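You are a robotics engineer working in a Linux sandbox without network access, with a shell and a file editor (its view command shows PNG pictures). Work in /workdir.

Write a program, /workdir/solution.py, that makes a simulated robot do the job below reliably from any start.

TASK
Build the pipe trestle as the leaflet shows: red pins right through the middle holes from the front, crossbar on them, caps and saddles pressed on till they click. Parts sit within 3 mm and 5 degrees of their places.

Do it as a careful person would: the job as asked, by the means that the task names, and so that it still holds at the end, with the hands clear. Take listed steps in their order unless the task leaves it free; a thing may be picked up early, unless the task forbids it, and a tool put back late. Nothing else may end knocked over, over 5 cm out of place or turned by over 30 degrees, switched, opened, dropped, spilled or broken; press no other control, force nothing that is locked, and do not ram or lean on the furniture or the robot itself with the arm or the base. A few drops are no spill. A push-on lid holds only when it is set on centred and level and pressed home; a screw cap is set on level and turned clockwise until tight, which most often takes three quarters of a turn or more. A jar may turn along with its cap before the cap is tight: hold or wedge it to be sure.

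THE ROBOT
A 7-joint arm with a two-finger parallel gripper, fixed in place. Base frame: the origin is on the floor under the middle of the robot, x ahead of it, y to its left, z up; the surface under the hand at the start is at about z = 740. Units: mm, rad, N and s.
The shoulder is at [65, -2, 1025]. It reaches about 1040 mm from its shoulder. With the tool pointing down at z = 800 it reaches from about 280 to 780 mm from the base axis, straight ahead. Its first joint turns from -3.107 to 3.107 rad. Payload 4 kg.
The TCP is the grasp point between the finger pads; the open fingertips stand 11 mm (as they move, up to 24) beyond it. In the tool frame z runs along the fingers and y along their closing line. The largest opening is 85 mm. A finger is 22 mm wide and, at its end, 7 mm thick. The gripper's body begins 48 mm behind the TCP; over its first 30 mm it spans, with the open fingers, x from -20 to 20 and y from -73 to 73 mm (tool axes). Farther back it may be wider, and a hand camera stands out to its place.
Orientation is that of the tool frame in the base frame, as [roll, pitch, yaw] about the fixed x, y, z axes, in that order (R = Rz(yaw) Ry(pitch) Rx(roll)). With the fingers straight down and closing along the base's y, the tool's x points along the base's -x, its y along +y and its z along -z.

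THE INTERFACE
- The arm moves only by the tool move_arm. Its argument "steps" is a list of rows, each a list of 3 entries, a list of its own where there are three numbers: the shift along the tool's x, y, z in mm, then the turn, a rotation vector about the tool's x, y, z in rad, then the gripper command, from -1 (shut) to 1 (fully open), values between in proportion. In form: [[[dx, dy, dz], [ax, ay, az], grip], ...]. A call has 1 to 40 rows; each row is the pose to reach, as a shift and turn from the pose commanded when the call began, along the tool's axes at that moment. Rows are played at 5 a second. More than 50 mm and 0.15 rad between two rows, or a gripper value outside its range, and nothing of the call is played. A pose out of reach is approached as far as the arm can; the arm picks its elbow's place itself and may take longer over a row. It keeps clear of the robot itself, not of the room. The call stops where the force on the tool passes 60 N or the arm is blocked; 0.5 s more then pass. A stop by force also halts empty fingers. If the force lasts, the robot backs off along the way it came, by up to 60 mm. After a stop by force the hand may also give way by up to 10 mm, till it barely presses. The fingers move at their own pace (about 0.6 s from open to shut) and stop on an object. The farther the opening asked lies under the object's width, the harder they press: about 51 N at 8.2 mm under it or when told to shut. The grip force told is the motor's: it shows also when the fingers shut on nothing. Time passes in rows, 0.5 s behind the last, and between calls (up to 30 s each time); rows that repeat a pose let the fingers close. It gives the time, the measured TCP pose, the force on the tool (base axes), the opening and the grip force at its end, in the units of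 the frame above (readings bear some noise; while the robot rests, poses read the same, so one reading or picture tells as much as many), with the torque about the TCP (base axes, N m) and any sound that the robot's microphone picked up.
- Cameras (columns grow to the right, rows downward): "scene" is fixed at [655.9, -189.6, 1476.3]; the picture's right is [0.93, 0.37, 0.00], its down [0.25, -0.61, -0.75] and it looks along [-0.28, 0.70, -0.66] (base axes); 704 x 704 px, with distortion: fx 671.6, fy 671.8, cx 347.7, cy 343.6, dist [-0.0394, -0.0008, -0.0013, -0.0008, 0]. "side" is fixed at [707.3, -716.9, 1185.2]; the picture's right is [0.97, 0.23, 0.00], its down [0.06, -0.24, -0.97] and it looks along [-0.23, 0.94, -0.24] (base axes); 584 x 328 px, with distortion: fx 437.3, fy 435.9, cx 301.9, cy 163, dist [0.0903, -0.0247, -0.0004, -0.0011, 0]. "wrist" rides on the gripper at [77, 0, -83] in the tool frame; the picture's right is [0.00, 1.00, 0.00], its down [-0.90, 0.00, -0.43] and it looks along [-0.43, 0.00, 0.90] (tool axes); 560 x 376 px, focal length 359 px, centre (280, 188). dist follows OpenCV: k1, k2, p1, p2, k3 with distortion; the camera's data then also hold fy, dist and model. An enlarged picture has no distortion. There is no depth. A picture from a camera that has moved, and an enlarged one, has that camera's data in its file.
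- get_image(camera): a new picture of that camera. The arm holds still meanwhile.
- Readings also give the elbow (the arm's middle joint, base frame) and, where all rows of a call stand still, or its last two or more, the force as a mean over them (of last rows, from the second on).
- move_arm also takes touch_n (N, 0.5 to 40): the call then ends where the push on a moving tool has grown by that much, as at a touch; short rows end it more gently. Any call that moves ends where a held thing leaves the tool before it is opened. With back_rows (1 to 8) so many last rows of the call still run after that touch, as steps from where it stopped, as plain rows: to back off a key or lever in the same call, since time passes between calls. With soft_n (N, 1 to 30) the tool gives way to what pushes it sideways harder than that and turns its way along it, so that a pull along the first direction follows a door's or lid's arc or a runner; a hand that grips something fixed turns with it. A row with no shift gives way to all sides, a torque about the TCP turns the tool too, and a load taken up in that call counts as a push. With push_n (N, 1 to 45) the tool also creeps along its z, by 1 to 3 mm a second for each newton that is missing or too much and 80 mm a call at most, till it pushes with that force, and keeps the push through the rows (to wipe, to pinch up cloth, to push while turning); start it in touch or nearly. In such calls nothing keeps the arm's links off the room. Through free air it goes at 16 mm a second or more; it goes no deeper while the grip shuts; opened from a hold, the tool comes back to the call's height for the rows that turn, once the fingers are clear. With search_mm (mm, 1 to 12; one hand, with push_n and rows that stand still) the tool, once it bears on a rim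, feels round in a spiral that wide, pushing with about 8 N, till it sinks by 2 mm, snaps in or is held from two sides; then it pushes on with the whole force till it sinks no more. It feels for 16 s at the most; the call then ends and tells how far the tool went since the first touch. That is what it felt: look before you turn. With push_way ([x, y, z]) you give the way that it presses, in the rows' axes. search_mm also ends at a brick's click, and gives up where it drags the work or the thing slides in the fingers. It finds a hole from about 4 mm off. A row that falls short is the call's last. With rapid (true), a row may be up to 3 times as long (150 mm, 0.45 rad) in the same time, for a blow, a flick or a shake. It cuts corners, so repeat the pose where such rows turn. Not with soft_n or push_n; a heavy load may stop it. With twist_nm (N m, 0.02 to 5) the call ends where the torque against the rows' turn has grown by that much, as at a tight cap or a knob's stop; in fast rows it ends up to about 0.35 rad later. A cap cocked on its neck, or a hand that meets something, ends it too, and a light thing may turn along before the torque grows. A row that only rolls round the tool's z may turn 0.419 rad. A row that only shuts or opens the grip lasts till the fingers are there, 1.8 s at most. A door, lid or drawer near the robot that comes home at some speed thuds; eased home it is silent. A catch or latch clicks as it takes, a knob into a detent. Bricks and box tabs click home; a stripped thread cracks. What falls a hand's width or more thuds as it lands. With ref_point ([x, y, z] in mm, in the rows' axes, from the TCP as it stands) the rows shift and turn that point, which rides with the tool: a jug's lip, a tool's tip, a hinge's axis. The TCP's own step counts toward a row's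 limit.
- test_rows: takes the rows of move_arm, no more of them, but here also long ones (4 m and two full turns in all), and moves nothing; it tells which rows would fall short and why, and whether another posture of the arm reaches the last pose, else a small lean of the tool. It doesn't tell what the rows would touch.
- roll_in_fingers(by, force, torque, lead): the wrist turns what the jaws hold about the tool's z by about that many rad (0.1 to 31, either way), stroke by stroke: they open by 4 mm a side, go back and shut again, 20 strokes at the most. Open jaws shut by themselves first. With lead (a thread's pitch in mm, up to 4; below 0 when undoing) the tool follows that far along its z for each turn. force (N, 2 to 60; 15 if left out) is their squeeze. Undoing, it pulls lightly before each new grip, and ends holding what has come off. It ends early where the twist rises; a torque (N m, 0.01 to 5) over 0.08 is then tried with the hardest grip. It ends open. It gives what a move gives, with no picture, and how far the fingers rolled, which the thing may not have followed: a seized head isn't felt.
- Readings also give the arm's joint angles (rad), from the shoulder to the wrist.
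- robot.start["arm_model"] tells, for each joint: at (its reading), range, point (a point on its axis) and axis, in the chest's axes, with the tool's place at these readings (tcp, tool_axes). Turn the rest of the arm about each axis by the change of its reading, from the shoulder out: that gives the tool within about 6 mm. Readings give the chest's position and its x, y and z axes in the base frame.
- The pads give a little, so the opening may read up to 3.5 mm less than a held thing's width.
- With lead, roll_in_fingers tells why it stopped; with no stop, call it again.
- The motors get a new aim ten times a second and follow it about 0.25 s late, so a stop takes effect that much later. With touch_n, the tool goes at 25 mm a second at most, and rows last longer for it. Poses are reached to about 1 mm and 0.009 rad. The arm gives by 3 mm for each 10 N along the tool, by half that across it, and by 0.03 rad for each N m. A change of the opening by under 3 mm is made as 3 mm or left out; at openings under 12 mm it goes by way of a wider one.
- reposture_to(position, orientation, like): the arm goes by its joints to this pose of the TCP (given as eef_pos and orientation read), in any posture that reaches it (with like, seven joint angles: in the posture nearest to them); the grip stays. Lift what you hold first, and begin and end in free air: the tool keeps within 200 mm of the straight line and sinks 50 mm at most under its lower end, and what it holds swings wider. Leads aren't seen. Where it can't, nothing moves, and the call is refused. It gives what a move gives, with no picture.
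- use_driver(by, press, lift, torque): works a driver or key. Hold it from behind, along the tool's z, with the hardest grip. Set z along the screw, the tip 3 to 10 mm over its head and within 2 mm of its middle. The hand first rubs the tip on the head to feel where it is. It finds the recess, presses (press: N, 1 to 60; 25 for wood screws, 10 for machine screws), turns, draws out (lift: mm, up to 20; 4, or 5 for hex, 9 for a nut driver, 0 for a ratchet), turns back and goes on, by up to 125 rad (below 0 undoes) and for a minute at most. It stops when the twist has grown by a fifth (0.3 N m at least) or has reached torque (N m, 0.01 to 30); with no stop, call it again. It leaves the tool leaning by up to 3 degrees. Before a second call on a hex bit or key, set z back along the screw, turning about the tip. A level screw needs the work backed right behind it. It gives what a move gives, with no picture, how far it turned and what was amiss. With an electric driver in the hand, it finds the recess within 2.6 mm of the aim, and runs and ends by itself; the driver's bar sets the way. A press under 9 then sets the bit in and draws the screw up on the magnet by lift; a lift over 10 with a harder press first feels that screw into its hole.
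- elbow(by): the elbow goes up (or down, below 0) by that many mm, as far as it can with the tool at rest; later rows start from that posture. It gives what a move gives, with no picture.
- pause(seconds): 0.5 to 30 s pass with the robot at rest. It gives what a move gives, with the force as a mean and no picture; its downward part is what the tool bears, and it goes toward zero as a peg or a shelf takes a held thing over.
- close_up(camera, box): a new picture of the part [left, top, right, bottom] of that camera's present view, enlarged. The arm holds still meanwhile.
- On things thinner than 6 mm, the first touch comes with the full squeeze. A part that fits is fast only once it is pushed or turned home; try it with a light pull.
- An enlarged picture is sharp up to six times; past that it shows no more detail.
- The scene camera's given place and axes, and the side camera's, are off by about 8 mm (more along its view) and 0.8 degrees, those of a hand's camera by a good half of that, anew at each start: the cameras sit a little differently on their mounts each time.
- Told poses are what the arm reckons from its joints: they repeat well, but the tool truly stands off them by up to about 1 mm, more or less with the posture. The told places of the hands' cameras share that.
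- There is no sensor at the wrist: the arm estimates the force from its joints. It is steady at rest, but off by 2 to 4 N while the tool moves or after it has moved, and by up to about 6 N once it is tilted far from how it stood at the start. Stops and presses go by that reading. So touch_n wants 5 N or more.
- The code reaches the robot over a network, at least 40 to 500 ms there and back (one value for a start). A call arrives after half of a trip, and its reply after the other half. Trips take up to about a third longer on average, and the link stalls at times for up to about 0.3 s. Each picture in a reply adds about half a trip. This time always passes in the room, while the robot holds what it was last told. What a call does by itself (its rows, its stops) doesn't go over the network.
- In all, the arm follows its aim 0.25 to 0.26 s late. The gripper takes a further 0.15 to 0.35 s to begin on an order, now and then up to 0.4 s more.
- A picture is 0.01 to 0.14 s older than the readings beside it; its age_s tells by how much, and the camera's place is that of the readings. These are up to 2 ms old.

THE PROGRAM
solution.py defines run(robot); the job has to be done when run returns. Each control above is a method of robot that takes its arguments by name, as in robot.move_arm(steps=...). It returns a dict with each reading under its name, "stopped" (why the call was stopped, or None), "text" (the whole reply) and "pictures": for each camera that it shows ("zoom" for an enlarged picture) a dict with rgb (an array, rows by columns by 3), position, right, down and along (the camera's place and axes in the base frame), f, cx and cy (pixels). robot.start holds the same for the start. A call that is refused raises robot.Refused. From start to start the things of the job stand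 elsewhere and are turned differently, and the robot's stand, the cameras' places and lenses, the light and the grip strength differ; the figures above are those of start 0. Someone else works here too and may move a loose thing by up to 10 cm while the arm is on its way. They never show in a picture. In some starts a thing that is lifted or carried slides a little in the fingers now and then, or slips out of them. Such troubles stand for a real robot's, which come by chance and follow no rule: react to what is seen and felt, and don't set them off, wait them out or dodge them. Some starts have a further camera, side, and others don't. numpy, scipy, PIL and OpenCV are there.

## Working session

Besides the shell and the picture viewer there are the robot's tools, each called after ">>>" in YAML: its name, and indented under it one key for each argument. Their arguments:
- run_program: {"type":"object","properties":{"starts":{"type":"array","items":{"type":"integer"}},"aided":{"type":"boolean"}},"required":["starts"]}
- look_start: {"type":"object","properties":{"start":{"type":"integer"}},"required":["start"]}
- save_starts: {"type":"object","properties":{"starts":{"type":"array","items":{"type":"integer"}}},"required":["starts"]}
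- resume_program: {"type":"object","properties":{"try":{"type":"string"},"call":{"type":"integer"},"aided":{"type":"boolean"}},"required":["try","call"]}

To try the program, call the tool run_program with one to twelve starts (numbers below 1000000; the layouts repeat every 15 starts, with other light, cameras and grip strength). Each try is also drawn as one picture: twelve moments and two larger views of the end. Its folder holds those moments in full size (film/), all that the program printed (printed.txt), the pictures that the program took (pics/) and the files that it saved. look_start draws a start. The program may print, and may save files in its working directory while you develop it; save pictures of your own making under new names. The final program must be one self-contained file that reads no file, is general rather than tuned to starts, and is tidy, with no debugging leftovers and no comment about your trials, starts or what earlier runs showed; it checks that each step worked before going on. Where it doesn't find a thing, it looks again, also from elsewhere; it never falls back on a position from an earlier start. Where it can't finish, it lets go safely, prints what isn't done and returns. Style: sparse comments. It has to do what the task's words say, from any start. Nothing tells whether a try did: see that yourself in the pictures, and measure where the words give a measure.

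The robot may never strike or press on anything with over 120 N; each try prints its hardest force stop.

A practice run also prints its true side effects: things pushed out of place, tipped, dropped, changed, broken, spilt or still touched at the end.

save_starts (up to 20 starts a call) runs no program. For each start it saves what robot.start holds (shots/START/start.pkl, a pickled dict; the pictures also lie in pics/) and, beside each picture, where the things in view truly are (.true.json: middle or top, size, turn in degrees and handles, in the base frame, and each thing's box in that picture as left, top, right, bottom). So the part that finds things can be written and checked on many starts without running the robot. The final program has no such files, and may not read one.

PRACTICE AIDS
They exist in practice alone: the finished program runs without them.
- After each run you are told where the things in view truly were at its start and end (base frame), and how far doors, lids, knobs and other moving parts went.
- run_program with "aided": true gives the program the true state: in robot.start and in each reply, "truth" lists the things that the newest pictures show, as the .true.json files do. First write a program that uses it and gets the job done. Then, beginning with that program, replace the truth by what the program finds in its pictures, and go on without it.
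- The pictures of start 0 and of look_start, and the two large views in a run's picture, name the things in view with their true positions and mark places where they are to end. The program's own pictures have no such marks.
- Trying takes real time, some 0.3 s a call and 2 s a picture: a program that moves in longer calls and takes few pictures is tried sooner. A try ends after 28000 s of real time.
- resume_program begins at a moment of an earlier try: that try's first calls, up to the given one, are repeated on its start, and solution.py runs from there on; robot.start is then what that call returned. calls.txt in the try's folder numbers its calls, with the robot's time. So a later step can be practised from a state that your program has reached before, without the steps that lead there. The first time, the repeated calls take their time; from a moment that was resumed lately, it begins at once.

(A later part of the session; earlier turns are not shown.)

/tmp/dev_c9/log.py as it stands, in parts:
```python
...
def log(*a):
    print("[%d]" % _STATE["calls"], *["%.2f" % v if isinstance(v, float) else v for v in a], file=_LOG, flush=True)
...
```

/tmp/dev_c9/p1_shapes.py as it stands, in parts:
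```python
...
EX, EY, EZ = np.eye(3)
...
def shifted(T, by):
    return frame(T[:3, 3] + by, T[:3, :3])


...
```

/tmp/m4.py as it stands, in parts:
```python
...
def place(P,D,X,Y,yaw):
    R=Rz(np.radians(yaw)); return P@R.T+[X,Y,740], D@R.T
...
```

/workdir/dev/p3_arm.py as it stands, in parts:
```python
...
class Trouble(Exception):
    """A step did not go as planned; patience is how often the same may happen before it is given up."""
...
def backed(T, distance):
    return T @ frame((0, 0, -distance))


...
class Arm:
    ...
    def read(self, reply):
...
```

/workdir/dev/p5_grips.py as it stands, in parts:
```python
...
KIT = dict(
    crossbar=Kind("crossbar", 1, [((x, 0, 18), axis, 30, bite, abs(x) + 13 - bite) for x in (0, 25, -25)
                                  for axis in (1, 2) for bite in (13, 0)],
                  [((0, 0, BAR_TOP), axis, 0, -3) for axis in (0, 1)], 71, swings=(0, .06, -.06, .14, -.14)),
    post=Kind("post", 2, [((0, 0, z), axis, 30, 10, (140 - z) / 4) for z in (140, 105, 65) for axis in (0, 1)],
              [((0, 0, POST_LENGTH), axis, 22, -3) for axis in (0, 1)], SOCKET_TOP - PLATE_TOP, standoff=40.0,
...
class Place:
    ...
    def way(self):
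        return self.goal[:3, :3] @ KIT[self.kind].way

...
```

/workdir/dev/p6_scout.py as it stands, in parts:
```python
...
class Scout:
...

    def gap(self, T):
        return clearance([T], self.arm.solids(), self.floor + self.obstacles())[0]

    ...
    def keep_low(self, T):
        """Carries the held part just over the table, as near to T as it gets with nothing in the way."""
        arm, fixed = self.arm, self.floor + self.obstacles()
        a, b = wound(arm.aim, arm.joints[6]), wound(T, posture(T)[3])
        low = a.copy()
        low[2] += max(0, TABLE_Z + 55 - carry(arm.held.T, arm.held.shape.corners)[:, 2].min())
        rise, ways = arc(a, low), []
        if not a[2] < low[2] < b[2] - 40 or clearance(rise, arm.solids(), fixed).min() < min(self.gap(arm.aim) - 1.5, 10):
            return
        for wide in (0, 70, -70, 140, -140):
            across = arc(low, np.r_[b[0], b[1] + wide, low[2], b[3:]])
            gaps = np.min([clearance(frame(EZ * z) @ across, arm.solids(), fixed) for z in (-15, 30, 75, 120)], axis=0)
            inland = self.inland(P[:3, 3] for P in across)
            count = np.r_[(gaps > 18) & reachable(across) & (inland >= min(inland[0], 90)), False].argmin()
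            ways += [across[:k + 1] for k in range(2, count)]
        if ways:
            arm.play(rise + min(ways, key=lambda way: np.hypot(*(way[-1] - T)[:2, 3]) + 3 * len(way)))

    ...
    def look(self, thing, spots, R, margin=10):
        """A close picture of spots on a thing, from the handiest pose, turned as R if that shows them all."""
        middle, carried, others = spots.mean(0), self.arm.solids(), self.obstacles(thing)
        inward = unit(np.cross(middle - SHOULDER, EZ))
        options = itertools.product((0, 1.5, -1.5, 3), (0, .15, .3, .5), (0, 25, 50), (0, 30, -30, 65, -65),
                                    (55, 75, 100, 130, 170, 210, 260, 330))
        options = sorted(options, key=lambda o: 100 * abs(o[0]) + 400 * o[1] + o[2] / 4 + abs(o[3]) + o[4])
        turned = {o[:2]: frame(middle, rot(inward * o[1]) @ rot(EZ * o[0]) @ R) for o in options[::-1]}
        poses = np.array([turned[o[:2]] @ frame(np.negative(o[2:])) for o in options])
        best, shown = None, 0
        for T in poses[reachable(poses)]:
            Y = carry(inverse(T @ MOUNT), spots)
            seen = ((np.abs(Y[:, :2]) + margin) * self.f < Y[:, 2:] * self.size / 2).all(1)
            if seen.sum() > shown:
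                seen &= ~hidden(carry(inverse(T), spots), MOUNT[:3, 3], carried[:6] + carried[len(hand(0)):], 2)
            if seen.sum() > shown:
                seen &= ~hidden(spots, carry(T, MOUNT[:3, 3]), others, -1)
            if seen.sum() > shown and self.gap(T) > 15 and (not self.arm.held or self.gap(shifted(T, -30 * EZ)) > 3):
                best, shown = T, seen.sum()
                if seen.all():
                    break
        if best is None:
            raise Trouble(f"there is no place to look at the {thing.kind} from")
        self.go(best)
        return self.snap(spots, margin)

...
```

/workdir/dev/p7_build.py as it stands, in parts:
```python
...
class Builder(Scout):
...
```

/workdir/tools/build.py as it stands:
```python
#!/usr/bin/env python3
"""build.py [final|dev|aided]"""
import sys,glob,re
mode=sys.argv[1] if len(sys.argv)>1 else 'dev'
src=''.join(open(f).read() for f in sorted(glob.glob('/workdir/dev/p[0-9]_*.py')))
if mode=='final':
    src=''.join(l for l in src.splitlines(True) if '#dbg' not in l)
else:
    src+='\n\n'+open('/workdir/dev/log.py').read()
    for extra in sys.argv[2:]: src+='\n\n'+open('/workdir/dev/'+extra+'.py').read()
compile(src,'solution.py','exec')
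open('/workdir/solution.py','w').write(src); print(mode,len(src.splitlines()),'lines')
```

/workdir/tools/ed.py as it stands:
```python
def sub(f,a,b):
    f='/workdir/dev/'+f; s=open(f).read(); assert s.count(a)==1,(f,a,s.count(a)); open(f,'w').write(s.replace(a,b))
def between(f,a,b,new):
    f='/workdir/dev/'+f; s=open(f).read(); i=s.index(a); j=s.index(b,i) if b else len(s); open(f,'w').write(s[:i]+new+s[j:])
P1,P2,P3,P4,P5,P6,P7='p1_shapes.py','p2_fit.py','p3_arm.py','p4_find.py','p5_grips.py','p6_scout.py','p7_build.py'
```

```bash
cd /workdir && cat > /tmp/e11.py <<'EOF'
exec(open('/workdir/tools/ed.py').read())
sub(P6,'''    def gap(self, T):''','''    def sag(self):
        """How far the held part may sink in the fingers on its way."""
        return max(KIT[self.arm.held.kind].sinks) if self.arm.held else 0

    def gap(self, T):''')
sub(P6,'''for z in (-15, 30, 75, 120)]''','''for z in (-self.sag() / 2, 40, 80, 120)]''')
sub(P6,'''and (not self.arm.held or self.gap(shifted(T, -30 * EZ)) > 3):''','''and self.gap(shifted(T, -self.sag() * EZ)) > 3:''')
EOF
python3 /tmp/e11.py; cat > dev/slid.py <<'EOF'

import random
_take, _check, _fill0 = Builder.take, Builder.check_hold, Builder.fill
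def _take2(self, part, grip, G, hold):
    d = random.uniform(18, 32); log("!! SLID", d)
    _take(self, part, grip, backed(G, d), hold)
def _check2(self):
    if not any(t.placed for t in self.things): _check(self)
def _fill2(self, place):
    if place.kind != "post": raise Trouble("posts only")
    _fill0(self, place)
Builder.take, Builder.check_hold, Builder.fill = _take2, _check2, _fill2
EOF
python3 tools/build.py dev slid
```

```text
dev 1969 lines
```

>>> run_program:
  starts: [308,316,317,318]
  aided: true

```text
start 308: the program ran to its end; ended at 167 s after 82 calls; force stops 0; side effects: none; picture: runs/029_start308/film.png
truly, at the start (base frame, mm): trestle foot middle [443.0, 298.0, 767.0], turned 6.0 degrees; sleeved crossbar middle [228.0, 413.0, 758.0], turned -150.0 degrees; trestle post middle [357.0, 552.0, 825.0], turned 101.0 degrees; locking pin middle [474.0, 68.0, 755.0], turned -48.0 degrees; trestle post middle [186.0, 507.0, 825.0], turned -174.0 degrees; locking pin middle [515.0, 23.0, 755.0], turned -48.0 degrees; post cap middle [583.0, 152.0, 750.0], turned 86.0 degrees; pipe saddle middle [688.0, 267.0, 755.0], turned -46.0 degrees; post cap middle [639.0, 236.0, 750.0], turned -19.0 degrees; pipe saddle middle [746.0, 238.0, 755.0], turned -30.0 degrees; pin rest middle [492.0, 43.0, 748.0], turned -48.0 degrees
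truly, at the end (base frame, mm): trestle foot middle [443.0, 298.0, 767.0], turned 6.0 degrees; sleeved crossbar middle [228.0, 413.0, 758.0], turned -150.0 degrees; trestle post middle [344.0, 288.0, 837.0], turned 6.0 degrees; locking pin middle [474.0, 68.0, 755.0], turned -48.0 degrees; trestle post middle [542.0, 309.0, 837.0], turned 96.0 degrees; locking pin middle [515.0, 23.0, 755.0], turned -48.0 degrees; post cap middle [583.0, 152.0, 750.0], turned 86.0 degrees; pipe saddle middle [688.0, 267.0, 755.0], turned -46.0 degrees; post cap middle [639.0, 236.0, 750.0], turned -19.0 degrees; pipe saddle middle [746.0, 238.0, 755.0], turned -30.0 degrees; pin rest middle [492.0, 43.0, 748.0], turned -48.0 degrees
truly, parts that move: brown sample box lid flap turns from 90 (shut) to 0 (open) degrees: 0 at the start, 0 to 0 on the way, 0 at the end
Stopped: posts only. Not done: left pin, right pin, crossbar, left cap, right cap, left saddle, right saddle

start 316: the program ran to its end; ended at 249 s after 121 calls; force stops 0; side effects: none; picture: runs/029_start316/film.png
truly, at the start (base frame, mm): trestle foot middle [368.0, 491.0, 767.0], turned 138.0 degrees; sleeved crossbar middle [106.0, 583.0, 758.0], turned -40.0 degrees; trestle post middle [275.0, 399.0, 825.0], turned -101.0 degrees; locking pin middle [427.0, 222.0, 755.0], turned -65.0 degrees; trestle post middle [269.0, 714.0, 825.0], turned -109.0 degrees; locking pin middle [453.0, 167.0, 755.0], turned -65.0 degrees; post cap middle [549.0, 282.0, 750.0], turned -109.0 degrees; pipe saddle middle [592.0, 421.0, 755.0], turned -64.0 degrees; post cap middle [577.0, 216.0, 750.0], turned -47.0 degrees; pipe saddle middle [685.0, 434.0, 755.0], turned -74.0 degrees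; pin rest middle [437.0, 193.0, 748.0], turned -65.0 degrees
truly, at the end (base frame, mm): trestle foot middle [368.0, 491.0, 767.0], turned 138.0 degrees; sleeved crossbar middle [106.0, 583.0, 758.0], turned -40.0 degrees; trestle post middle [442.0, 424.0, 837.0], turned -132.0 degrees; locking pin middle [427.0, 222.0, 755.0], turned -65.0 degrees; trestle post middle [293.0, 558.0, 837.0], turned -132.0 degrees; locking pin middle [453.0, 167.0, 755.0], turned -65.0 degrees; post cap middle [549.0, 282.0, 750.0], turned -109.0 degrees; pipe saddle middle [592.0, 421.0, 755.0], turned -64.0 degrees; post cap middle [577.0, 216.0, 750.0], turned -47.0 degrees; pipe saddle middle [685.0, 434.0, 755.0], turned -74.0 degrees; pin rest middle [437.0, 193.0, 748.0], turned -65.0 degrees
truly, parts that move: brown sample box lid flap turns from 90 (shut) to 0 (open) degrees: 0 at the start, 0 to 0 on the way, 0 at the end; brown sample box left lid wing turns from 90 (shut) to 0 (open) degrees: 0 at the start, 0 to 0 on the way, 0 at the end; brown sample box lid turns from 90 (shut) to 0 (open) degrees: 0 at the start, 0 to 0 on the way, 0 at the end
right post: the hand did not get to its place
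Stopped: posts only. Not done: left pin, right pin, crossbar, left cap, right cap, left saddle, right saddle

start 317: the program ran to its end; ended at 358 s after 173 calls; force stops 0; side effects: none; picture: runs/029_start317/film.png
truly, at the start (base frame, mm): trestle foot middle [509.0, 475.0, 767.0], turned 133.0 degrees; sleeved crossbar middle [214.0, 430.0, 758.0], turned -53.0 degrees; trestle post middle [345.0, 511.0, 825.0], turned -67.0 degrees; locking pin middle [565.0, 180.0, 755.0], turned 161.0 degrees; trestle post middle [388.0, 241.0, 825.0], turned 133.0 degrees; locking pin middle [624.0, 152.0, 755.0], turned -47.0 degrees; post cap middle [692.0, 208.0, 750.0], turned -52.0 degrees; pipe saddle middle [712.0, 345.0, 755.0], turned -33.0 degrees; post cap middle [711.0, 123.0, 750.0], turned -10.0 degrees; pipe saddle middle [784.0, 283.0, 755.0], turned -64.0 degrees; pin rest middle [601.0, 172.0, 748.0], turned -47.0 degrees
truly, at the end (base frame, mm): trestle foot middle [509.0, 475.0, 767.0], turned 133.0 degrees; sleeved crossbar middle [214.0, 430.0, 758.0], turned -53.0 degrees; trestle post middle [441.0, 548.0, 837.0], turned -47.0 degrees; locking pin middle [565.0, 180.0, 755.0], turned 161.0 degrees; trestle post middle [577.0, 402.0, 837.0], turned 133.0 degrees; locking pin middle [624.0, 152.0, 755.0], turned -47.0 degrees; post cap middle [692.0, 208.0, 750.0], turned -52.0 degrees; pipe saddle middle [712.0, 345.0, 755.0], turned -33.0 degrees; post cap middle [711.0, 123.0, 750.0], turned -10.0 degrees; pipe saddle middle [784.0, 283.0, 755.0], turned -64.0 degrees
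right post: the hand did not get to its place
right post: the hand did not get to its place
right post: the hand did not get to its place
Stopped: posts only. Not done: left pin, right pin, crossbar, left cap, right cap, left saddle, right saddle

start 318: the program ran to its end; ended at 211 s after 89 calls; force stops 0; side effects: none; picture: runs/029_start318/film.png
truly, at the start (base frame, mm): trestle foot middle [552.0, 112.0, 767.0], turned -114.0 degrees; sleeved crossbar middle [375.0, 335.0, 758.0], turned -80.0 degrees; trestle post middle [374.0, -17.0, 825.0], turned -109.0 degrees; locking pin middle [404.0, -174.0, 755.0], turned -100.0 degrees; trestle post middle [575.0, 333.0, 825.0], turned 66.0 degrees; locking pin middle [393.0, -233.0, 755.0], turned -100.0 degrees; post cap middle [548.0, -172.0, 750.0], turned -78.0 degrees; pipe saddle middle [649.0, -168.0, 755.0], turned 179.0 degrees; post cap middle [605.0, -249.0, 750.0], turned -72.0 degrees; pipe saddle middle [689.0, -230.0, 755.0], turned -86.0 degrees; pin rest middle [395.0, -203.0, 748.0], turned -100.0 degrees; leaflet middle [814.0, 35.0, 873.0], turned -81.0 degrees
truly, at the end (base frame, mm): trestle foot middle [552.0, 112.0, 767.0], turned -114.0 degrees; sleeved crossbar middle [375.0, 335.0, 758.0], turned -80.0 degrees; trestle post middle [511.0, 21.0, 837.0], turned -114.0 degrees; locking pin middle [404.0, -174.0, 755.0], turned -100.0 degrees; trestle post middle [593.0, 204.0, 837.0], turned -24.0 degrees; locking pin middle [393.0, -233.0, 755.0], turned -100.0 degrees; post cap middle [548.0, -172.0, 750.0], turned -78.0 degrees; pipe saddle middle [649.0, -168.0, 755.0], turned 179.0 degrees; post cap middle [605.0, -249.0, 750.0], turned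 -72.0 degrees; pipe saddle middle [689.0, -230.0, 755.0], turned -86.0 degrees; pin rest middle [395.0, -203.0, 748.0], turned -100.0 degrees; leaflet middle [814.0, 35.0, 873.0], turned -81.0 degrees
Stopped: posts only. Not done: left pin, right pin, crossbar, left cap, right cap, left saddle, right saddle
```

```bash
cd /workdir && for s in 308 316 317 318; do echo == $s; grep "SLID\|chosen\|left left\|left right\|misfit\|trouble" runs/029_start$s/log.txt | cut -c1-130; done; grep -B12 -m1 "trouble" runs/029_start317/log.txt | cut -c1-200;  grep -B8 -m1 "trouble" runs/029_start316/log.txt | cut -c1-200
```

```text
== 308
[42] !! SLID 26.49
[56] hold chosen post shift [-0.06  0.14 26.93] turn [0. 0. 0.] sc 0.43 ev -3
[59] left left post -0.14 [ 0.09 -0.19  0.14] F [-0.6  1.  -2.5]
[63] !! misfit left post short -0.23 aside 0.59 askew 0.22 score 0.99 clicked False
[63] !! SLID 26.90
[76] left right post 26.80 [ -0.07  -0.44 -26.8 ] F [ 0.2 -0.3 -3.5]
[77] left right post 26.80 [ -0.17  -0.54 -26.8 ] F [ 0.1 -0.3 -4.1]
[81] !! misfit right post short -0.63 aside 0.30 askew 0.03 score 1.00 clicked False
== 316
[46] !! SLID 24.71
[59] hold chosen post shift [ 0.29 -0.12 24.61] turn [0. 0. 0.] sc 0.41 ev -8
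[61] left left post -0.31 [-0.14  0.09  0.31] F [-2.2 -0.1  4.3]
[65] !! misfit left post short -0.25 aside 0.28 askew 0.19 score 0.97 clicked False
[65] !! SLID 21.68
[79] !! trouble right post the hand did not get to its place
[95] !! SLID 25.25
[115] left right post 25.25 [  0.21   0.1  -25.25] F [-0.6  1.5 -2.2]
[116] left right post 25.25 [  0.37  -0.13 -25.25] F [-0.8  1.1 -1.9]
[120] !! misfit right post short -0.02 aside 0.34 askew 0.18 score 1.00 clicked False
== 317
[46] !! SLID 26.65
[60] hold chosen post shift [ 0.05  0.23 26.86] turn [0. 0. 0.] sc 0.44 ev -2
[63] left left post -0.21 [-0.36 -0.17  0.21] F [-0.3 -1.1  2.6]
[67] !! misfit left post short -0.57 aside 0.31 askew 0.13 score 1.00 clicked False
[67] !! SLID 29.59
[82] !! trouble right post the hand did not get to its place
[95] !! SLID 28.06
[110] !! trouble right post the hand did not get to its place
[124] !! SLID 31.99
[138] !! trouble right post the hand did not get to its place
[153] !! SLID 27.14
[167] left right post 29.31 [  0.85   0.89 -29.31] F [ 0.2 -2.  -4.2]
[168] left right post 26.91 [  0.73   0.67 -26.91] F [ 1.2 -1.  -3.7]
[172] !! misfit right post short -0.31 aside 0.61 askew 0.10 score 1.00 clicked False
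== 318
[48] !! SLID 18.23
[61] hold chosen post shift [-0.03  0.3  17.89] turn [0. 0. 0.] sc 0.30 ev -32
[64] left left post 0.14 [ 0.19  0.3  -0.14] F [ 0.  -0.4 -0.3]
[68] !! misfit left post short -0.03 aside 0.44 askew 0.10 score 1.00 clicked False
[68] !! SLID 30.75
[83] left right post 30.86 [  0.72  -1.09 -30.86] F [ 1.1 -0.3 -1.5]
[84] left right post 30.86 [  0.62  -0.99 -30.86] F [-0.3  0.5 -1. ]
[88] !! misfit right post short -0.12 aside 0.44 askew 0.17 score 1.00 clicked False
[72]   mv t=153 4 [339.9 507.1 924.7] err [-0.4 -1.   0.9] [0. 1. 3.] F [ 2. -2. -1.] w 45.60 j3,7 0.20 -0.65   
[73]   mv t=154 4 [339.4 507.5 923.8] err [-1.3 -1.7  1. ] [0. 1. 3.] F [ 1. -2.  0.] w 45.60 j3,7 0.20 -0.65   
[74]   mv t=156 4 [340.6 508.6 923.6] err [-0.6 -0.2 -0.1] [0. 1. 3.] F [ 1. -0. -0.] w 45.60 j3,7 0.20 -0.65   
[75] fit#11 post (345.8 510.6 825.0) yaw 22.8 tilt 0.0 sc 0.99 ev 93 true [345.0, 511.0, 825.0] -67.0
[75] fit#12 post (345.7 510.7 825.0) yaw 22.7 tilt 0.0 sc 0.99 ev 93 true [345.0, 511.0, 825.0] -67.0
[76]   mv t=158 3 [340.6 508.6 923.7] err [ 0.3  0.5 -0.1] [0. 1. 3.] F [ 1. -0. -0.] w 30.00 j3,7 0.20 -0.65   
[77]   mv t=159 4 [340.9 508.8 964.1] err [0.6 0.7 0.3] [0. 1. 3.] F [-1. -0. -4.] w 30.00 j3,7 0.20 -0.65   
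[78]   mv t=162 9 [403.3 512.9 999.2] err [0.9 0.4 0.2] [2. 0. 0.] F [ 1. -1. -4.] w 30.00 j3,7 0.09 -0.21   
[79] fit#13 foot (508.5 474.8 767.0) yaw 132.9 tilt 0.0 sc 0.81 ev 33 true [509.0, 475.0, 767.0] 133.0
[80]   mv t=164 5 [439.8 548.6 987.8] err [ 0.4  1.5 -0.6] [2. 0. 2.] F [-1. -0. -0.] w 30.00 j3,7 0.09 -0.20   
[81]   mv t=165 6 [441.4 549.9 977.5] err [ 2.   2.8 24.1] [ 22. -16.   1.] F [ 0. -4. 26.] w 30.00 j3,7 0.09 -0.20   
[82]   mv t=167 6 [435.7 544.1 998. ] err [ -0.7  -0.8 -23.9] [-21.  16.   0.] F [ 0.  0. -3.] w 30.00 j3,7 0.09 -0.20   
[82] !! trouble right post the hand did not get to its place
[72] fit#12 post (269.5 714.3 825.0) yaw 71.4 tilt 0.0 sc 0.99 ev 94 true [269.0, 714.0, 825.0] -109.0
[73]   mv t=146 3 [266.2 705.5 916. ] err [-0.2  0.4 -0.2] [3. 6. 4.] F [-0.  1.  0.] w 29.90 j3,7 0.16 0.03   
[74]   mv t=147 4 [266.5 704.9 956.2] err [ 0.1 -0.2  0. ] [3. 4. 3.] F [-1.  1. -4.] w 29.90 j3,7 0.16 0.02   
[75]   mv t=152 20 [250.  507.1 951.1] err [ 0.9 -0.2 -0.6] [2. 4. 2.] F [-1.  1. -3.] w 29.90 j3,7 0.29 -0.35   
[76] fit#13 foot (368.8 491.3 767.0) yaw 138.0 tilt 0.0 sc 0.83 ev 35 true [368.0, 491.0, 767.0] 138.0
[77]   mv t=155 9 [292.  556.  988.7] err [ 0.   0.5 -0.4] [ 4. -2.  2.] F [-1.  1. -2.] w 29.90 j3,7 0.28 -0.29   
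[78]   mv t=157 6 [293.9 556.4 969.6] err [ 1.9  0.9 15.5] [18. -9.  2.] F [-1. -2. 18.] w 29.90 j3,7 0.30 -0.28   
[79]   mv t=159 5 [284.6 546.8 996.9] err [ -1.1  -0.1 -15.9] [-14.   8.  -0.] F [-1.  1. -5.] w 29.90 j3,7 0.30 -0.29   
[79] !! trouble right post the hand did not get to its place
```

```bash
cd /workdir && python3 tools/build.py dev
```

```text
dev 1955 lines
```

>>> run_program:
  starts: [141,142,143,144,145,146,147,148,149,150,151,152]

```text
start 141: the program ran to its end; ended at 617 s after 312 calls; force stops 0; side effects: none; picture: runs/030_start141/film.png
truly, at the start (base frame, mm): trestle foot middle [391.0, 511.0, 767.0], turned 131.0 degrees; sleeved crossbar middle [285.0, 441.0, 758.0], turned 128.0 degrees; trestle post middle [599.0, 448.0, 825.0], turned -4.0 degrees; locking pin middle [524.0, 213.0, 755.0], turned -21.0 degrees; trestle post middle [255.0, 373.0, 825.0], turned -114.0 degrees; locking pin middle [580.0, 192.0, 755.0], turned -21.0 degrees; post cap middle [617.0, 290.0, 750.0], turned -35.0 degrees; pipe saddle middle [511.0, 345.0, 755.0], turned -129.0 degrees; post cap middle [731.0, 280.0, 750.0], turned -48.0 degrees; pipe saddle middle [690.0, 362.0, 755.0], turned -70.0 degrees; pin rest middle [551.0, 199.0, 748.0], turned -21.0 degrees; nut carton middle [781.0, 81.0, 749.0], turned 42.0 degrees; washer carton middle [859.0, 159.0, 749.0], turned 42.0 degrees; brown sample box lid flap middle [876.0, 29.0, 741.0], turned to 0.0 degrees (shut 90.0, open 0.0); brown sample box left lid wing middle [861.0, -112.0, 741.0], turned to 0.0 degrees (shut 90.0, open 0.0)
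truly, at the end (base frame, mm): trestle foot middle [391.0, 511.0, 767.0], turned 131.0 degrees; sleeved crossbar middle [391.0, 511.0, 869.0], turned 131.0 degrees; trestle post middle [457.0, 436.0, 837.0], turned 41.0 degrees; locking pin middle [466.0, 443.0, 846.0], turned 130.0 degrees; trestle post middle [325.0, 586.0, 837.0], turned -139.0 degrees; locking pin middle [334.0, 595.0, 846.0], turned 134.0 degrees; post cap middle [457.0, 436.0, 921.0], turned -49.0 degrees; pipe saddle middle [414.0, 484.0, 883.0], turned -49.0 degrees; post cap middle [325.0, 586.0, 921.0], turned -49.0 degrees; pipe saddle middle [367.0, 538.0, 883.0], turned 131.0 degrees
truly, parts that move: brown sample box lid flap turns from 90 (shut) to 0 (open) degrees: 0 at the start, 0 to 0 on the way, 0 at the end; brown sample box left lid wing turns from 90 (shut) to 0 (open) degrees: 0 at the start, 0 to 0 on the way, 0 at the end; brown sample box lid turns from 90 (shut) to 0 (open) degrees: 0 at the start, 0 to 0 on the way, 0 at the end; brown sample box right lid wing turns from 90 (shut) to 0 (open) degrees: 0 at the start, 0 to 0 on the way, 0 at the end
The trestle is built.

start 142: the program ran to its end; ended at 672 s after 348 calls; force stops 0; side effects: none; picture: runs/030_start142/film.png
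truly, at the start (base frame, mm): trestle foot middle [548.0, 97.0, 767.0], turned 67.0 degrees; sleeved crossbar middle [400.0, 275.0, 758.0], turned -86.0 degrees; trestle post middle [363.0, 107.0, 825.0], turned -19.0 degrees; locking pin middle [402.0, -196.0, 755.0], turned -90.0 degrees; trestle post middle [504.0, 296.0, 825.0], turned 148.0 degrees; locking pin middle [402.0, -256.0, 755.0], turned -90.0 degrees; post cap middle [489.0, -240.0, 750.0], turned -118.0 degrees; pipe saddle middle [594.0, -191.0, 755.0], turned -77.0 degrees; post cap middle [471.0, -336.0, 750.0], turned -98.0 degrees; pipe saddle middle [633.0, -321.0, 755.0], turned -97.0 degrees
truly, at the end (base frame, mm): trestle foot middle [547.0, 97.0, 767.0], turned 66.0 degrees; sleeved crossbar middle [548.0, 97.0, 869.0], turned -114.0 degrees; trestle post middle [507.0, 5.0, 837.0], turned -24.0 degrees; locking pin middle [519.0, 1.0, 846.0], turned 66.0 degrees; trestle post middle [588.0, 189.0, 837.0], turned 66.0 degrees; locking pin middle [598.0, 184.0, 846.0], turned 66.0 degrees; post cap middle [507.0, 5.0, 921.0], turned -114.0 degrees; pipe saddle middle [533.0, 65.0, 883.0], turned 67.0 degrees; post cap middle [588.0, 189.0, 921.0], turned 157.0 degrees; pipe saddle middle [562.0, 131.0, 883.0], turned 66.0 degrees
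truly, parts that move: brown sample box lid flap turns from 90 (shut) to 0 (open) degrees: 0 at the start, 0 to 0 on the way, 0 at the end; brown sample box left lid wing turns from 90 (shut) to 0 (open) degrees: 0 at the start, 0 to 0 on the way, 0 at the end; brown sample box lid turns from 90 (shut) to 0 (open) degrees: 0 at the start, 0 to 0 on the way, 0 at the end; brown sample box right lid wing turns from 90 (shut) to 0 (open) degrees: 0 at the start, 0 to 0 on the way, 0 at the end
right cap: the cap slipped out of the fingers
right cap: the cap slipped out of the fingers
The trestle is built.

start 143: the program ran to its end; ended at 897 s after 349 calls; force stops 0; side effects: none; picture: runs/030_start143/film.png
truly, at the start (base frame, mm): trestle foot middle [443.0, 298.0, 767.0], turned 6.0 degrees; sleeved crossbar middle [228.0, 413.0, 758.0], turned -150.0 degrees; trestle post middle [357.0, 552.0, 825.0], turned 101.0 degrees; locking pin middle [474.0, 68.0, 755.0], turned -48.0 degrees; trestle post middle [186.0, 507.0, 825.0], turned -174.0 degrees; locking pin middle [515.0, 23.0, 755.0], turned -48.0 degrees; post cap middle [583.0, 152.0, 750.0], turned 86.0 degrees; pipe saddle middle [688.0, 267.0, 755.0], turned -46.0 degrees; post cap middle [639.0, 236.0, 750.0], turned -19.0 degrees; pipe saddle middle [746.0, 238.0, 755.0], turned -30.0 degrees; leaflet middle [649.0, 559.0, 873.0], turned -59.0 degrees
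truly, at the end (base frame, mm): trestle foot middle [443.0, 298.0, 767.0], turned 6.0 degrees; sleeved crossbar middle [228.0, 413.0, 758.0], turned -150.0 degrees; trestle post middle [343.0, 288.0, 837.0], turned 6.0 degrees; locking pin middle [344.0, 276.0, 846.0], turned 6.0 degrees; trestle post middle [542.0, 309.0, 837.0], turned 96.0 degrees; locking pin middle [658.0, 250.0, 762.0], turned -171.0 degrees; post cap middle [583.0, 152.0, 750.0], turned 86.0 degrees; pipe saddle middle [693.0, 267.0, 755.0], turned -46.0 degrees; post cap middle [642.0, 230.0, 750.0], turned -19.0 degrees; pipe saddle middle [746.0, 238.0, 755.0], turned -30.0 degrees; pin rest middle [492.0, 43.0, 748.0], turned -48.0 degrees
truly, parts that move: brown sample box lid flap turns from 90 (shut) to 0 (open) degrees: 0 at the start, 0 to 0 on the way, 0 at the end; brown sample box left lid wing turns from 90 (shut) to 0 (open) degrees: 0 at the start, 0 to 0 on the way, 0 at the end
right pin: the pin slipped out of the fingers
right pin: the pin lies where no grip suits it
right pin: the pin lies where no grip suits it
right pin: the pin lies where no grip suits it
right pin: the pin lies where no grip suits it
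right pin: the pin lies where no grip suits it
right pin: the pin lies where no grip suits it
right pin: the pin lies where no grip suits it
right pin: the pin lies where no grip suits it
Stopped: the right pin could not be fitted. Not done: right pin, crossbar, left cap, right cap, left saddle, right saddle

start 144: the program ran to its end; ended at 491 s after 262 calls; force stops 0; side effects: none; picture: runs/030_start144/film.png
truly, at the start (base frame, mm): trestle foot middle [393.0, 294.0, 767.0], turned 14.0 degrees; sleeved crossbar middle [175.0, 486.0, 758.0], turned 10.0 degrees; trestle post middle [67.0, 594.0, 825.0], turned 74.0 degrees; locking pin middle [509.0, 115.0, 755.0], turned -54.0 degrees; trestle post middle [568.0, 408.0, 825.0], turned 155.0 degrees; locking pin middle [545.0, 67.0, 755.0], turned -54.0 degrees; post cap middle [592.0, 257.0, 750.0], turned -46.0 degrees; pipe saddle middle [687.0, 323.0, 755.0], turned -56.0 degrees; post cap middle [671.0, 227.0, 750.0], turned -10.0 degrees; pipe saddle middle [764.0, 271.0, 755.0], turned -32.0 degrees; leaflet middle [555.0, 614.0, 873.0], turned -43.0 degrees
truly, at the end (base frame, mm): trestle foot middle [393.0, 294.0, 767.0], turned 14.0 degrees; sleeved crossbar middle [393.0, 294.0, 869.0], turned 14.0 degrees; trestle post middle [490.0, 318.0, 837.0], turned 14.0 degrees; locking pin middle [299.0, 259.0, 846.0], turned 14.0 degrees; trestle post middle [296.0, 271.0, 837.0], turned 104.0 degrees; locking pin middle [493.0, 307.0, 846.0], turned 14.0 degrees; post cap middle [296.0, 271.0, 921.0], turned 14.0 degrees; pipe saddle middle [358.0, 286.0, 883.0], turned 14.0 degrees; post cap middle [490.0, 318.0, 921.0], turned -76.0 degrees; pipe saddle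 middle [428.0, 303.0, 883.0], turned 14.0 degrees; pin rest middle [524.0, 89.0, 748.0], turned -53.0 degrees
truly, parts that move: brown sample box lid flap turns from 90 (shut) to 0 (open) degrees: 0 at the start, 0 to 0 on the way, 0 at the end; brown sample box left lid wing turns from 90 (shut) to 0 (open) degrees: 0 at the start, 0 to 0 on the way, 0 at the end; brown sample box lid turns from 90 (shut) to 0 (open) degrees: 0 at the start, 0 to 0 on the way, 0 at the end; brown sample box right lid wing turns from 90 (shut) to 0 (open) degrees: 0 at the start, 0 to 0 on the way, 0 at the end
The trestle is built.

start 145: the program ran to its end; ended at 510 s after 257 calls; force stops 0; side effects: none; picture: runs/030_start145/film.png
truly, at the start (base frame, mm): trestle foot middle [512.0, -19.0, 767.0], turned -90.0 degrees; sleeved crossbar middle [359.0, -70.0, 758.0], turned 118.0 degrees; trestle post middle [568.0, 202.0, 825.0], turned -13.0 degrees; locking pin middle [415.0, -251.0, 755.0], turned -102.0 degrees; trestle post middle [612.0, 270.0, 825.0], turned 151.0 degrees; locking pin middle [403.0, -309.0, 755.0], turned -102.0 degrees; post cap middle [513.0, -293.0, 750.0], turned 118.0 degrees; pipe saddle middle [543.0, -217.0, 755.0], turned -66.0 degrees; post cap middle [459.0, -387.0, 750.0], turned -104.0 degrees; pipe saddle middle [700.0, -355.0, 755.0], turned 34.0 degrees; pin rest middle [406.0, -279.0, 748.0], turned -102.0 degrees; leaflet middle [751.0, -63.0, 873.0], turned -97.0 degrees; nut carton middle [460.0, -545.0, 749.0], turned -3.0 degrees; washer carton middle [570.0, -545.0, 749.0], turned -3.0 degrees
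truly, at the end (base frame, mm): trestle foot middle [513.0, -19.0, 767.0], turned -90.0 degrees; sleeved crossbar middle [513.0, -19.0, 869.0], turned 90.0 degrees; trestle post middle [513.0, 81.0, 837.0], turned -90.0 degrees; locking pin middle [502.0, 81.0, 846.0], turned -91.0 degrees; trestle post middle [512.0, -119.0, 837.0], turned 90.0 degrees; locking pin middle [500.0, -119.0, 846.0], turned -91.0 degrees; post cap middle [513.0, 81.0, 921.0], turned 180.0 degrees; pipe saddle middle [513.0, 17.0, 883.0], turned 90.0 degrees; post cap middle [512.0, -119.0, 921.0], turned 0.0 degrees; pipe saddle middle [513.0, -55.0, 883.0], turned 90.0 degrees; leaflet middle [751.0, -63.0, 873.0], turned -97.0 degrees; pin rest middle [406.0, -279.0, 748.0], turned -102.0 degrees
truly, parts that move: brown sample box lid flap turns from 90 (shut) to 0 (open) degrees: 0 at the start, 0 to 0 on the way, 0 at the end; brown sample box left lid wing turns from 90 (shut) to 0 (open) degrees: 0 at the start, 0 to 0 on the way, 0 at the end; brown sample box lid turns from 90 (shut) to 0 (open) degrees: 0 at the start, 0 to 0 on the way, 0 at the end; brown sample box right lid wing turns from 90 (shut) to 0 (open) degrees: 0 at the start, 0 to 0 on the way, 0 at the end
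The trestle is built.

start 146: the program ran to its end; ended at 530 s after 264 calls; force stops 0; side effects: none; picture: runs/030_start146/film.png
truly, at the start (base frame, mm): trestle foot middle [487.0, 280.0, 767.0], turned 49.0 degrees; sleeved crossbar middle [298.0, 337.0, 758.0], turned -114.0 degrees; trestle post middle [326.0, 583.0, 825.0], turned -135.0 degrees; locking pin middle [501.0, 81.0, 755.0], turned -22.0 degrees; trestle post middle [213.0, 646.0, 825.0], turned -114.0 degrees; locking pin middle [557.0, 58.0, 755.0], turned -22.0 degrees; post cap middle [579.0, 230.0, 750.0], turned 26.0 degrees; pipe saddle middle [685.0, 230.0, 755.0], turned 36.0 degrees; post cap middle [630.0, 10.0, 750.0], turned -71.0 degrees; pipe saddle middle [764.0, 164.0, 755.0], turned -33.0 degrees; pin rest middle [528.0, 66.0, 748.0], turned -22.0 degrees; leaflet middle [650.0, 508.0, 873.0], turned -45.0 degrees
truly, at the end (base frame, mm): trestle foot middle [487.0, 280.0, 767.0], turned 49.0 degrees; sleeved crossbar middle [487.0, 281.0, 869.0], turned -131.0 degrees; trestle post middle [421.0, 205.0, 837.0], turned -131.0 degrees; locking pin middle [430.0, 198.0, 846.0], turned 49.0 degrees; trestle post middle [552.0, 356.0, 837.0], turned -131.0 degrees; locking pin middle [561.0, 348.0, 846.0], turned 49.0 degrees; post cap middle [421.0, 205.0, 921.0], turned 49.0 degrees; pipe saddle middle [463.0, 254.0, 883.0], turned 49.0 degrees; post cap middle [552.0, 356.0, 921.0], turned -41.0 degrees; pipe saddle middle [510.0, 308.0, 883.0], turned 49.0 degrees; pin rest middle [528.0, 66.0, 748.0], turned -22.0 degrees; leaflet middle [650.0, 508.0, 873.0], turned -45.0 degrees
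truly, parts that move: brown sample box lid flap turns from 90 (shut) to 0 (open) degrees: 0 at the start, 0 to 0 on the way, 0 at the end; brown sample box left lid wing turns from 90 (shut) to 0 (open) degrees: 0 at the start, 0 to 0 on the way, 0 at the end; brown sample box lid turns from 90 (shut) to 0 (open) degrees: 0 at the start, 0 to 0 on the way, 0 at the end; brown sample box right lid wing turns from 90 (shut) to 0 (open) degrees: 0 at the start, 0 to 0 on the way, 0 at the end
The trestle is built.

start 147: the program ran to its end; ended at 600 s after 272 calls; force stops 0; side effects: none; picture: runs/030_start147/film.png
truly, at the start (base frame, mm): trestle foot middle [471.0, 344.0, 767.0], turned 46.0 degrees; sleeved crossbar middle [241.0, 511.0, 758.0], turned -149.0 degrees; trestle post middle [167.0, 743.0, 825.0], turned 169.0 degrees; locking pin middle [496.0, 189.0, 755.0], turned -52.0 degrees; trestle post middle [381.0, 611.0, 825.0], turned -133.0 degrees; locking pin middle [533.0, 142.0, 755.0], turned -52.0 degrees; post cap middle [586.0, 256.0, 750.0], turned -167.0 degrees; pipe saddle middle [667.0, 352.0, 755.0], turned -78.0 degrees; post cap middle [607.0, 120.0, 750.0], turned -50.0 degrees; pipe saddle middle [719.0, 293.0, 755.0], turned -30.0 degrees
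truly, at the end (base frame, mm): trestle foot middle [471.0, 345.0, 767.0], turned 46.0 degrees; sleeved crossbar middle [472.0, 345.0, 869.0], turned -134.0 degrees; trestle post middle [541.0, 416.0, 837.0], turned 136.0 degrees; locking pin middle [410.0, 265.0, 846.0], turned 45.0 degrees; trestle post middle [401.0, 273.0, 837.0], turned -134.0 degrees; locking pin middle [549.0, 407.0, 846.0], turned 44.0 degrees; post cap middle [401.0, 273.0, 921.0], turned -134.0 degrees; pipe saddle middle [446.0, 320.0, 883.0], turned -134.0 degrees; post cap middle [541.0, 416.0, 921.0], turned 46.0 degrees; pipe saddle middle [496.0, 371.0, 883.0], turned 46.0 degrees; pin rest middle [512.0, 163.0, 748.0], turned -52.0 degrees
truly, parts that move: brown sample box lid flap turns from 90 (shut) to 0 (open) degrees: 0 at the start, 0 to 0 on the way, 0 at the end; brown sample box left lid wing turns from 90 (shut) to 0 (open) degrees: 0 at the start, 0 to 0 on the way, 0 at the end; brown sample box lid turns from 90 (shut) to 0 (open) degrees: 0 at the start, 0 to 0 on the way, 0 at the end
The trestle is built.

start 148: the program ran to its end; ended at 697 s after 374 calls; force stops 0; side effects: none; picture: runs/030_start148/film.png
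truly, at the start (base frame, mm): trestle foot middle [364.0, 304.0, 767.0], turned 131.0 degrees; sleeved crossbar middle [140.0, 507.0, 758.0], turned -52.0 degrees; trestle post middle [303.0, 495.0, 825.0], turned -112.0 degrees; locking pin middle [532.0, 128.0, 755.0], turned -46.0 degrees; trestle post middle [314.0, 639.0, 825.0], turned 123.0 degrees; locking pin middle [573.0, 84.0, 755.0], turned -46.0 degrees; post cap middle [488.0, 314.0, 750.0], turned -68.0 degrees; pipe saddle middle [574.0, 304.0, 755.0], turned -44.0 degrees; post cap middle [597.0, 215.0, 750.0], turned -66.0 degrees; pipe saddle middle [684.0, 211.0, 755.0], turned -9.0 degrees; pin rest middle [550.0, 104.0, 748.0], turned -46.0 degrees; nut carton middle [711.0, 11.0, 749.0], turned 42.0 degrees
truly, at the end (base frame, mm): trestle foot middle [364.0, 304.0, 767.0], turned 131.0 degrees; sleeved crossbar middle [364.0, 304.0, 869.0], turned -49.0 degrees; trestle post middle [429.0, 229.0, 837.0], turned -139.0 degrees; locking pin middle [438.0, 237.0, 846.0], turned 132.0 degrees; trestle post middle [298.0, 379.0, 837.0], turned 131.0 degrees; locking pin middle [307.0, 387.0, 846.0], turned 131.0 degrees; post cap middle [429.0, 229.0, 921.0], turned -49.0 degrees; pipe saddle middle [387.0, 277.0, 883.0], turned -49.0 degrees; post cap middle [298.0, 379.0, 921.0], turned -49.0 degrees; pipe saddle middle [339.0, 331.0, 883.0], turned 131.0 degrees; leaflet middle [615.0, 530.0, 873.0], turned -41.0 degrees
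truly, parts that move: brown sample box lid flap turns from 90 (shut) to 0 (open) degrees: 0 at the start, 0 to 0 on the way, 0 at the end; brown sample box lid turns from 90 (shut) to 0 (open) degrees: 0 at the start, 0 to 0 on the way, 0 at the end; brown sample box left lid wing turns from 90 (shut) to 0 (open) degrees: 0 at the start, 0 to 0 on the way, 0 at the end; brown sample box right lid wing turns from 90 (shut) to 0 (open) degrees: 0 at the start, 0 to 0 on the way, 0 at the end
left post: the post slipped out of the fingers
crossbar: the crossbar slipped out of the fingers
crossbar: the crossbar slipped out of the fingers
left cap: the cap slipped out of the fingers
The trestle is built.

start 149: the program ran to its end; ended at 490 s after 273 calls; force stops 0; side effects: none; picture: runs/030_start149/film.png
truly, at the start (base frame, mm): trestle foot middle [482.0, -4.0, 767.0], turned 84.0 degrees; sleeved crossbar middle [352.0, 208.0, 758.0], turned -104.0 degrees; trestle post middle [584.0, -154.0, 825.0], turned 88.0 degrees; locking pin middle [363.0, -282.0, 755.0], turned -84.0 degrees; trestle post middle [602.0, -40.0, 825.0], turned -133.0 degrees; locking pin middle [368.0, -342.0, 755.0], turned -84.0 degrees; post cap middle [518.0, -252.0, 750.0], turned -102.0 degrees; pipe saddle middle [589.0, -265.0, 755.0], turned -116.0 degrees; post cap middle [500.0, -368.0, 750.0], turned -92.0 degrees; pipe saddle middle [676.0, -367.0, 755.0], turned -157.0 degrees; pin rest middle [362.0, -313.0, 748.0], turned -85.0 degrees; leaflet middle [793.0, -29.0, 873.0], turned -107.0 degrees
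truly, at the end (base frame, mm): trestle foot middle [482.0, -4.0, 767.0], turned 84.0 degrees; sleeved crossbar middle [482.0, -5.0, 869.0], turned -96.0 degrees; trestle post middle [471.0, -104.0, 837.0], turned 84.0 degrees; locking pin middle [483.0, -105.0, 846.0], turned 84.0 degrees; trestle post middle [492.0, 95.0, 837.0], turned -96.0 degrees; locking pin middle [504.0, 93.0, 846.0], turned 84.0 degrees; post cap middle [471.0, -104.0, 921.0], turned -96.0 degrees; pipe saddle middle [477.0, -40.0, 883.0], turned 84.0 degrees; post cap middle [492.0, 95.0, 921.0], turned -96.0 degrees; pipe saddle middle [485.0, 31.0, 883.0], turned -96.0 degrees; leaflet middle [793.0, -29.0, 873.0], turned -107.0 degrees
truly, parts that move: brown sample box lid flap turns from 90 (shut) to 0 (open) degrees: 0 at the start, 0 to 0 on the way, 0 at the end; brown sample box left lid wing turns from 90 (shut) to 0 (open) degrees: 0 at the start, 0 to 0 on the way, 0 at the end; brown sample box lid turns from 90 (shut) to 0 (open) degrees: 0 at the start, 0 to 0 on the way, 0 at the end; brown sample box right lid wing turns from 90 (shut) to 0 (open) degrees: 0 at the start, 0 to 0 on the way, 0 at the end
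The trestle is built.

start 150: the program ran to its end; ended at 622 s after 286 calls; force stops 0; side effects: none; picture: runs/030_start150/film.png
truly, at the start (base frame, mm): trestle foot middle [503.0, 413.0, 767.0], turned -131.0 degrees; sleeved crossbar middle [372.0, 602.0, 758.0], turned -73.0 degrees; trestle post middle [349.0, 409.0, 825.0], turned -137.0 degrees; locking pin middle [552.0, 274.0, 755.0], turned -59.0 degrees; trestle post middle [191.0, 669.0, 825.0], turned -108.0 degrees; locking pin middle [582.0, 223.0, 755.0], turned -59.0 degrees; post cap middle [592.0, 366.0, 750.0], turned -29.0 degrees; pipe saddle middle [667.0, 394.0, 755.0], turned -46.0 degrees; post cap middle [674.0, 313.0, 750.0], turned 116.0 degrees; pipe saddle middle [756.0, 399.0, 755.0], turned -146.0 degrees
truly, at the end (base frame, mm): trestle foot middle [503.0, 413.0, 767.0], turned -131.0 degrees; sleeved crossbar middle [504.0, 414.0, 869.0], turned -131.0 degrees; trestle post middle [569.0, 489.0, 837.0], turned -131.0 degrees; locking pin middle [560.0, 497.0, 846.0], turned -132.0 degrees; trestle post middle [438.0, 338.0, 837.0], turned -131.0 degrees; locking pin middle [429.0, 346.0, 846.0], turned -131.0 degrees; post cap middle [569.0, 489.0, 921.0], turned -41.0 degrees; pipe saddle middle [528.0, 440.0, 883.0], turned -131.0 degrees; post cap middle [438.0, 338.0, 921.0], turned 139.0 degrees; pipe saddle middle [480.0, 386.0, 883.0], turned -131.0 degrees; pin rest middle [564.0, 247.0, 748.0], turned -59.0 degrees
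truly, parts that move: brown sample box left lid wing turns from 90 (shut) to 0 (open) degrees: 0 at the start, 0 to 0 on the way, 0 at the end; brown sample box lid flap turns from 90 (shut) to 0 (open) degrees: 0 at the start, 0 to 0 on the way, 0 at the end; brown sample box lid turns from 90 (shut) to 0 (open) degrees: 0 at the start, 0 to 0 on the way, 0 at the end; brown sample box right lid wing turns from 90 (shut) to 0 (open) degrees: 0 at the start, 0 to 0 on the way, 0 at the end
The trestle is built.

start 151: the program ran to its end; ended at 602 s after 304 calls; force stops 0; side effects: none; picture: runs/030_start151/film.png
truly, at the start (base frame, mm): trestle foot middle [368.0, 491.0, 767.0], turned 138.0 degrees; sleeved crossbar middle [106.0, 583.0, 758.0], turned -40.0 degrees; trestle post middle [275.0, 399.0, 825.0], turned -101.0 degrees; locking pin middle [427.0, 222.0, 755.0], turned -65.0 degrees; trestle post middle [269.0, 714.0, 825.0], turned -109.0 degrees; locking pin middle [453.0, 167.0, 755.0], turned -65.0 degrees; post cap middle [549.0, 282.0, 750.0], turned -109.0 degrees; pipe saddle middle [592.0, 421.0, 755.0], turned -64.0 degrees; post cap middle [577.0, 216.0, 750.0], turned -47.0 degrees; pipe saddle middle [685.0, 434.0, 755.0], turned -74.0 degrees
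truly, at the end (base frame, mm): trestle foot middle [368.0, 490.0, 767.0], turned 138.0 degrees; sleeved crossbar middle [367.0, 491.0, 869.0], turned -42.0 degrees; trestle post middle [442.0, 423.0, 837.0], turned -132.0 degrees; locking pin middle [450.0, 432.0, 846.0], turned 137.0 degrees; trestle post middle [293.0, 558.0, 837.0], turned -132.0 degrees; locking pin middle [301.0, 567.0, 846.0], turned 138.0 degrees; post cap middle [442.0, 423.0, 921.0], turned -132.0 degrees; pipe saddle middle [394.0, 466.0, 883.0], turned -42.0 degrees; post cap middle [293.0, 558.0, 921.0], turned -42.0 degrees; pipe saddle middle [340.0, 514.0, 883.0], turned 138.0 degrees; pin rest middle [437.0, 193.0, 748.0], turned -65.0 degrees
truly, parts that move: brown sample box lid flap turns from 90 (shut) to 0 (open) degrees: 0 at the start, 0 to 0 on the way, 0 at the end; brown sample box lid turns from 90 (shut) to 0 (open) degrees: 0 at the start, 0 to 0 on the way, 0 at the end; brown sample box right lid wing turns from 90 (shut) to 0 (open) degrees: 0 at the start, 0 to 0 on the way, 0 at the end
The trestle is built.

start 152: the program ran to its end; ended at 784 s after 375 calls; force stops 0; side effects: none; picture: runs/030_start152/film.png
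truly, at the start (base frame, mm): trestle foot middle [509.0, 475.0, 767.0], turned 133.0 degrees; sleeved crossbar middle [214.0, 430.0, 758.0], turned -53.0 degrees; trestle post middle [345.0, 511.0, 825.0], turned -67.0 degrees; locking pin middle [565.0, 180.0, 755.0], turned 161.0 degrees; trestle post middle [388.0, 241.0, 825.0], turned 133.0 degrees; locking pin middle [624.0, 152.0, 755.0], turned -47.0 degrees; post cap middle [692.0, 208.0, 750.0], turned -52.0 degrees; pipe saddle middle [712.0, 345.0, 755.0], turned -33.0 degrees; post cap middle [711.0, 123.0, 750.0], turned -10.0 degrees; pipe saddle middle [784.0, 283.0, 755.0], turned -64.0 degrees
truly, at the end (base frame, mm): trestle foot middle [508.0, 474.0, 767.0], turned 133.0 degrees; sleeved crossbar middle [508.0, 474.0, 869.0], turned -47.0 degrees; trestle post middle [440.0, 547.0, 837.0], turned -47.0 degrees; locking pin middle [585.0, 409.0, 846.0], turned 134.0 degrees; trestle post middle [576.0, 401.0, 837.0], turned 133.0 degrees; locking pin middle [448.0, 556.0, 846.0], turned 133.0 degrees; post cap middle [576.0, 401.0, 921.0], turned -47.0 degrees; pipe saddle middle [532.0, 448.0, 883.0], turned 133.0 degrees; post cap middle [440.0, 547.0, 921.0], turned 43.0 degrees; pipe saddle middle [483.0, 500.0, 883.0], turned -47.0 degrees
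truly, parts that move: brown sample box lid flap turns from 90 (shut) to 0 (open) degrees: 0 at the start, 0 to 0 on the way, 0 at the end; brown sample box lid turns from 90 (shut) to 0 (open) degrees: 0 at the start, 0 to 0 on the way, 0 at the end; brown sample box left lid wing turns from 90 (shut) to 0 (open) degrees: 0 at the start, 0 to 0 on the way, 0 at the end; brown sample box right lid wing turns from 90 (shut) to 0 (open) degrees: 0 at the start, 0 to 0 on the way, 0 at the end
right pin: the pin is not where it was
left saddle: the saddle could not be gripped
The trestle is built.
```

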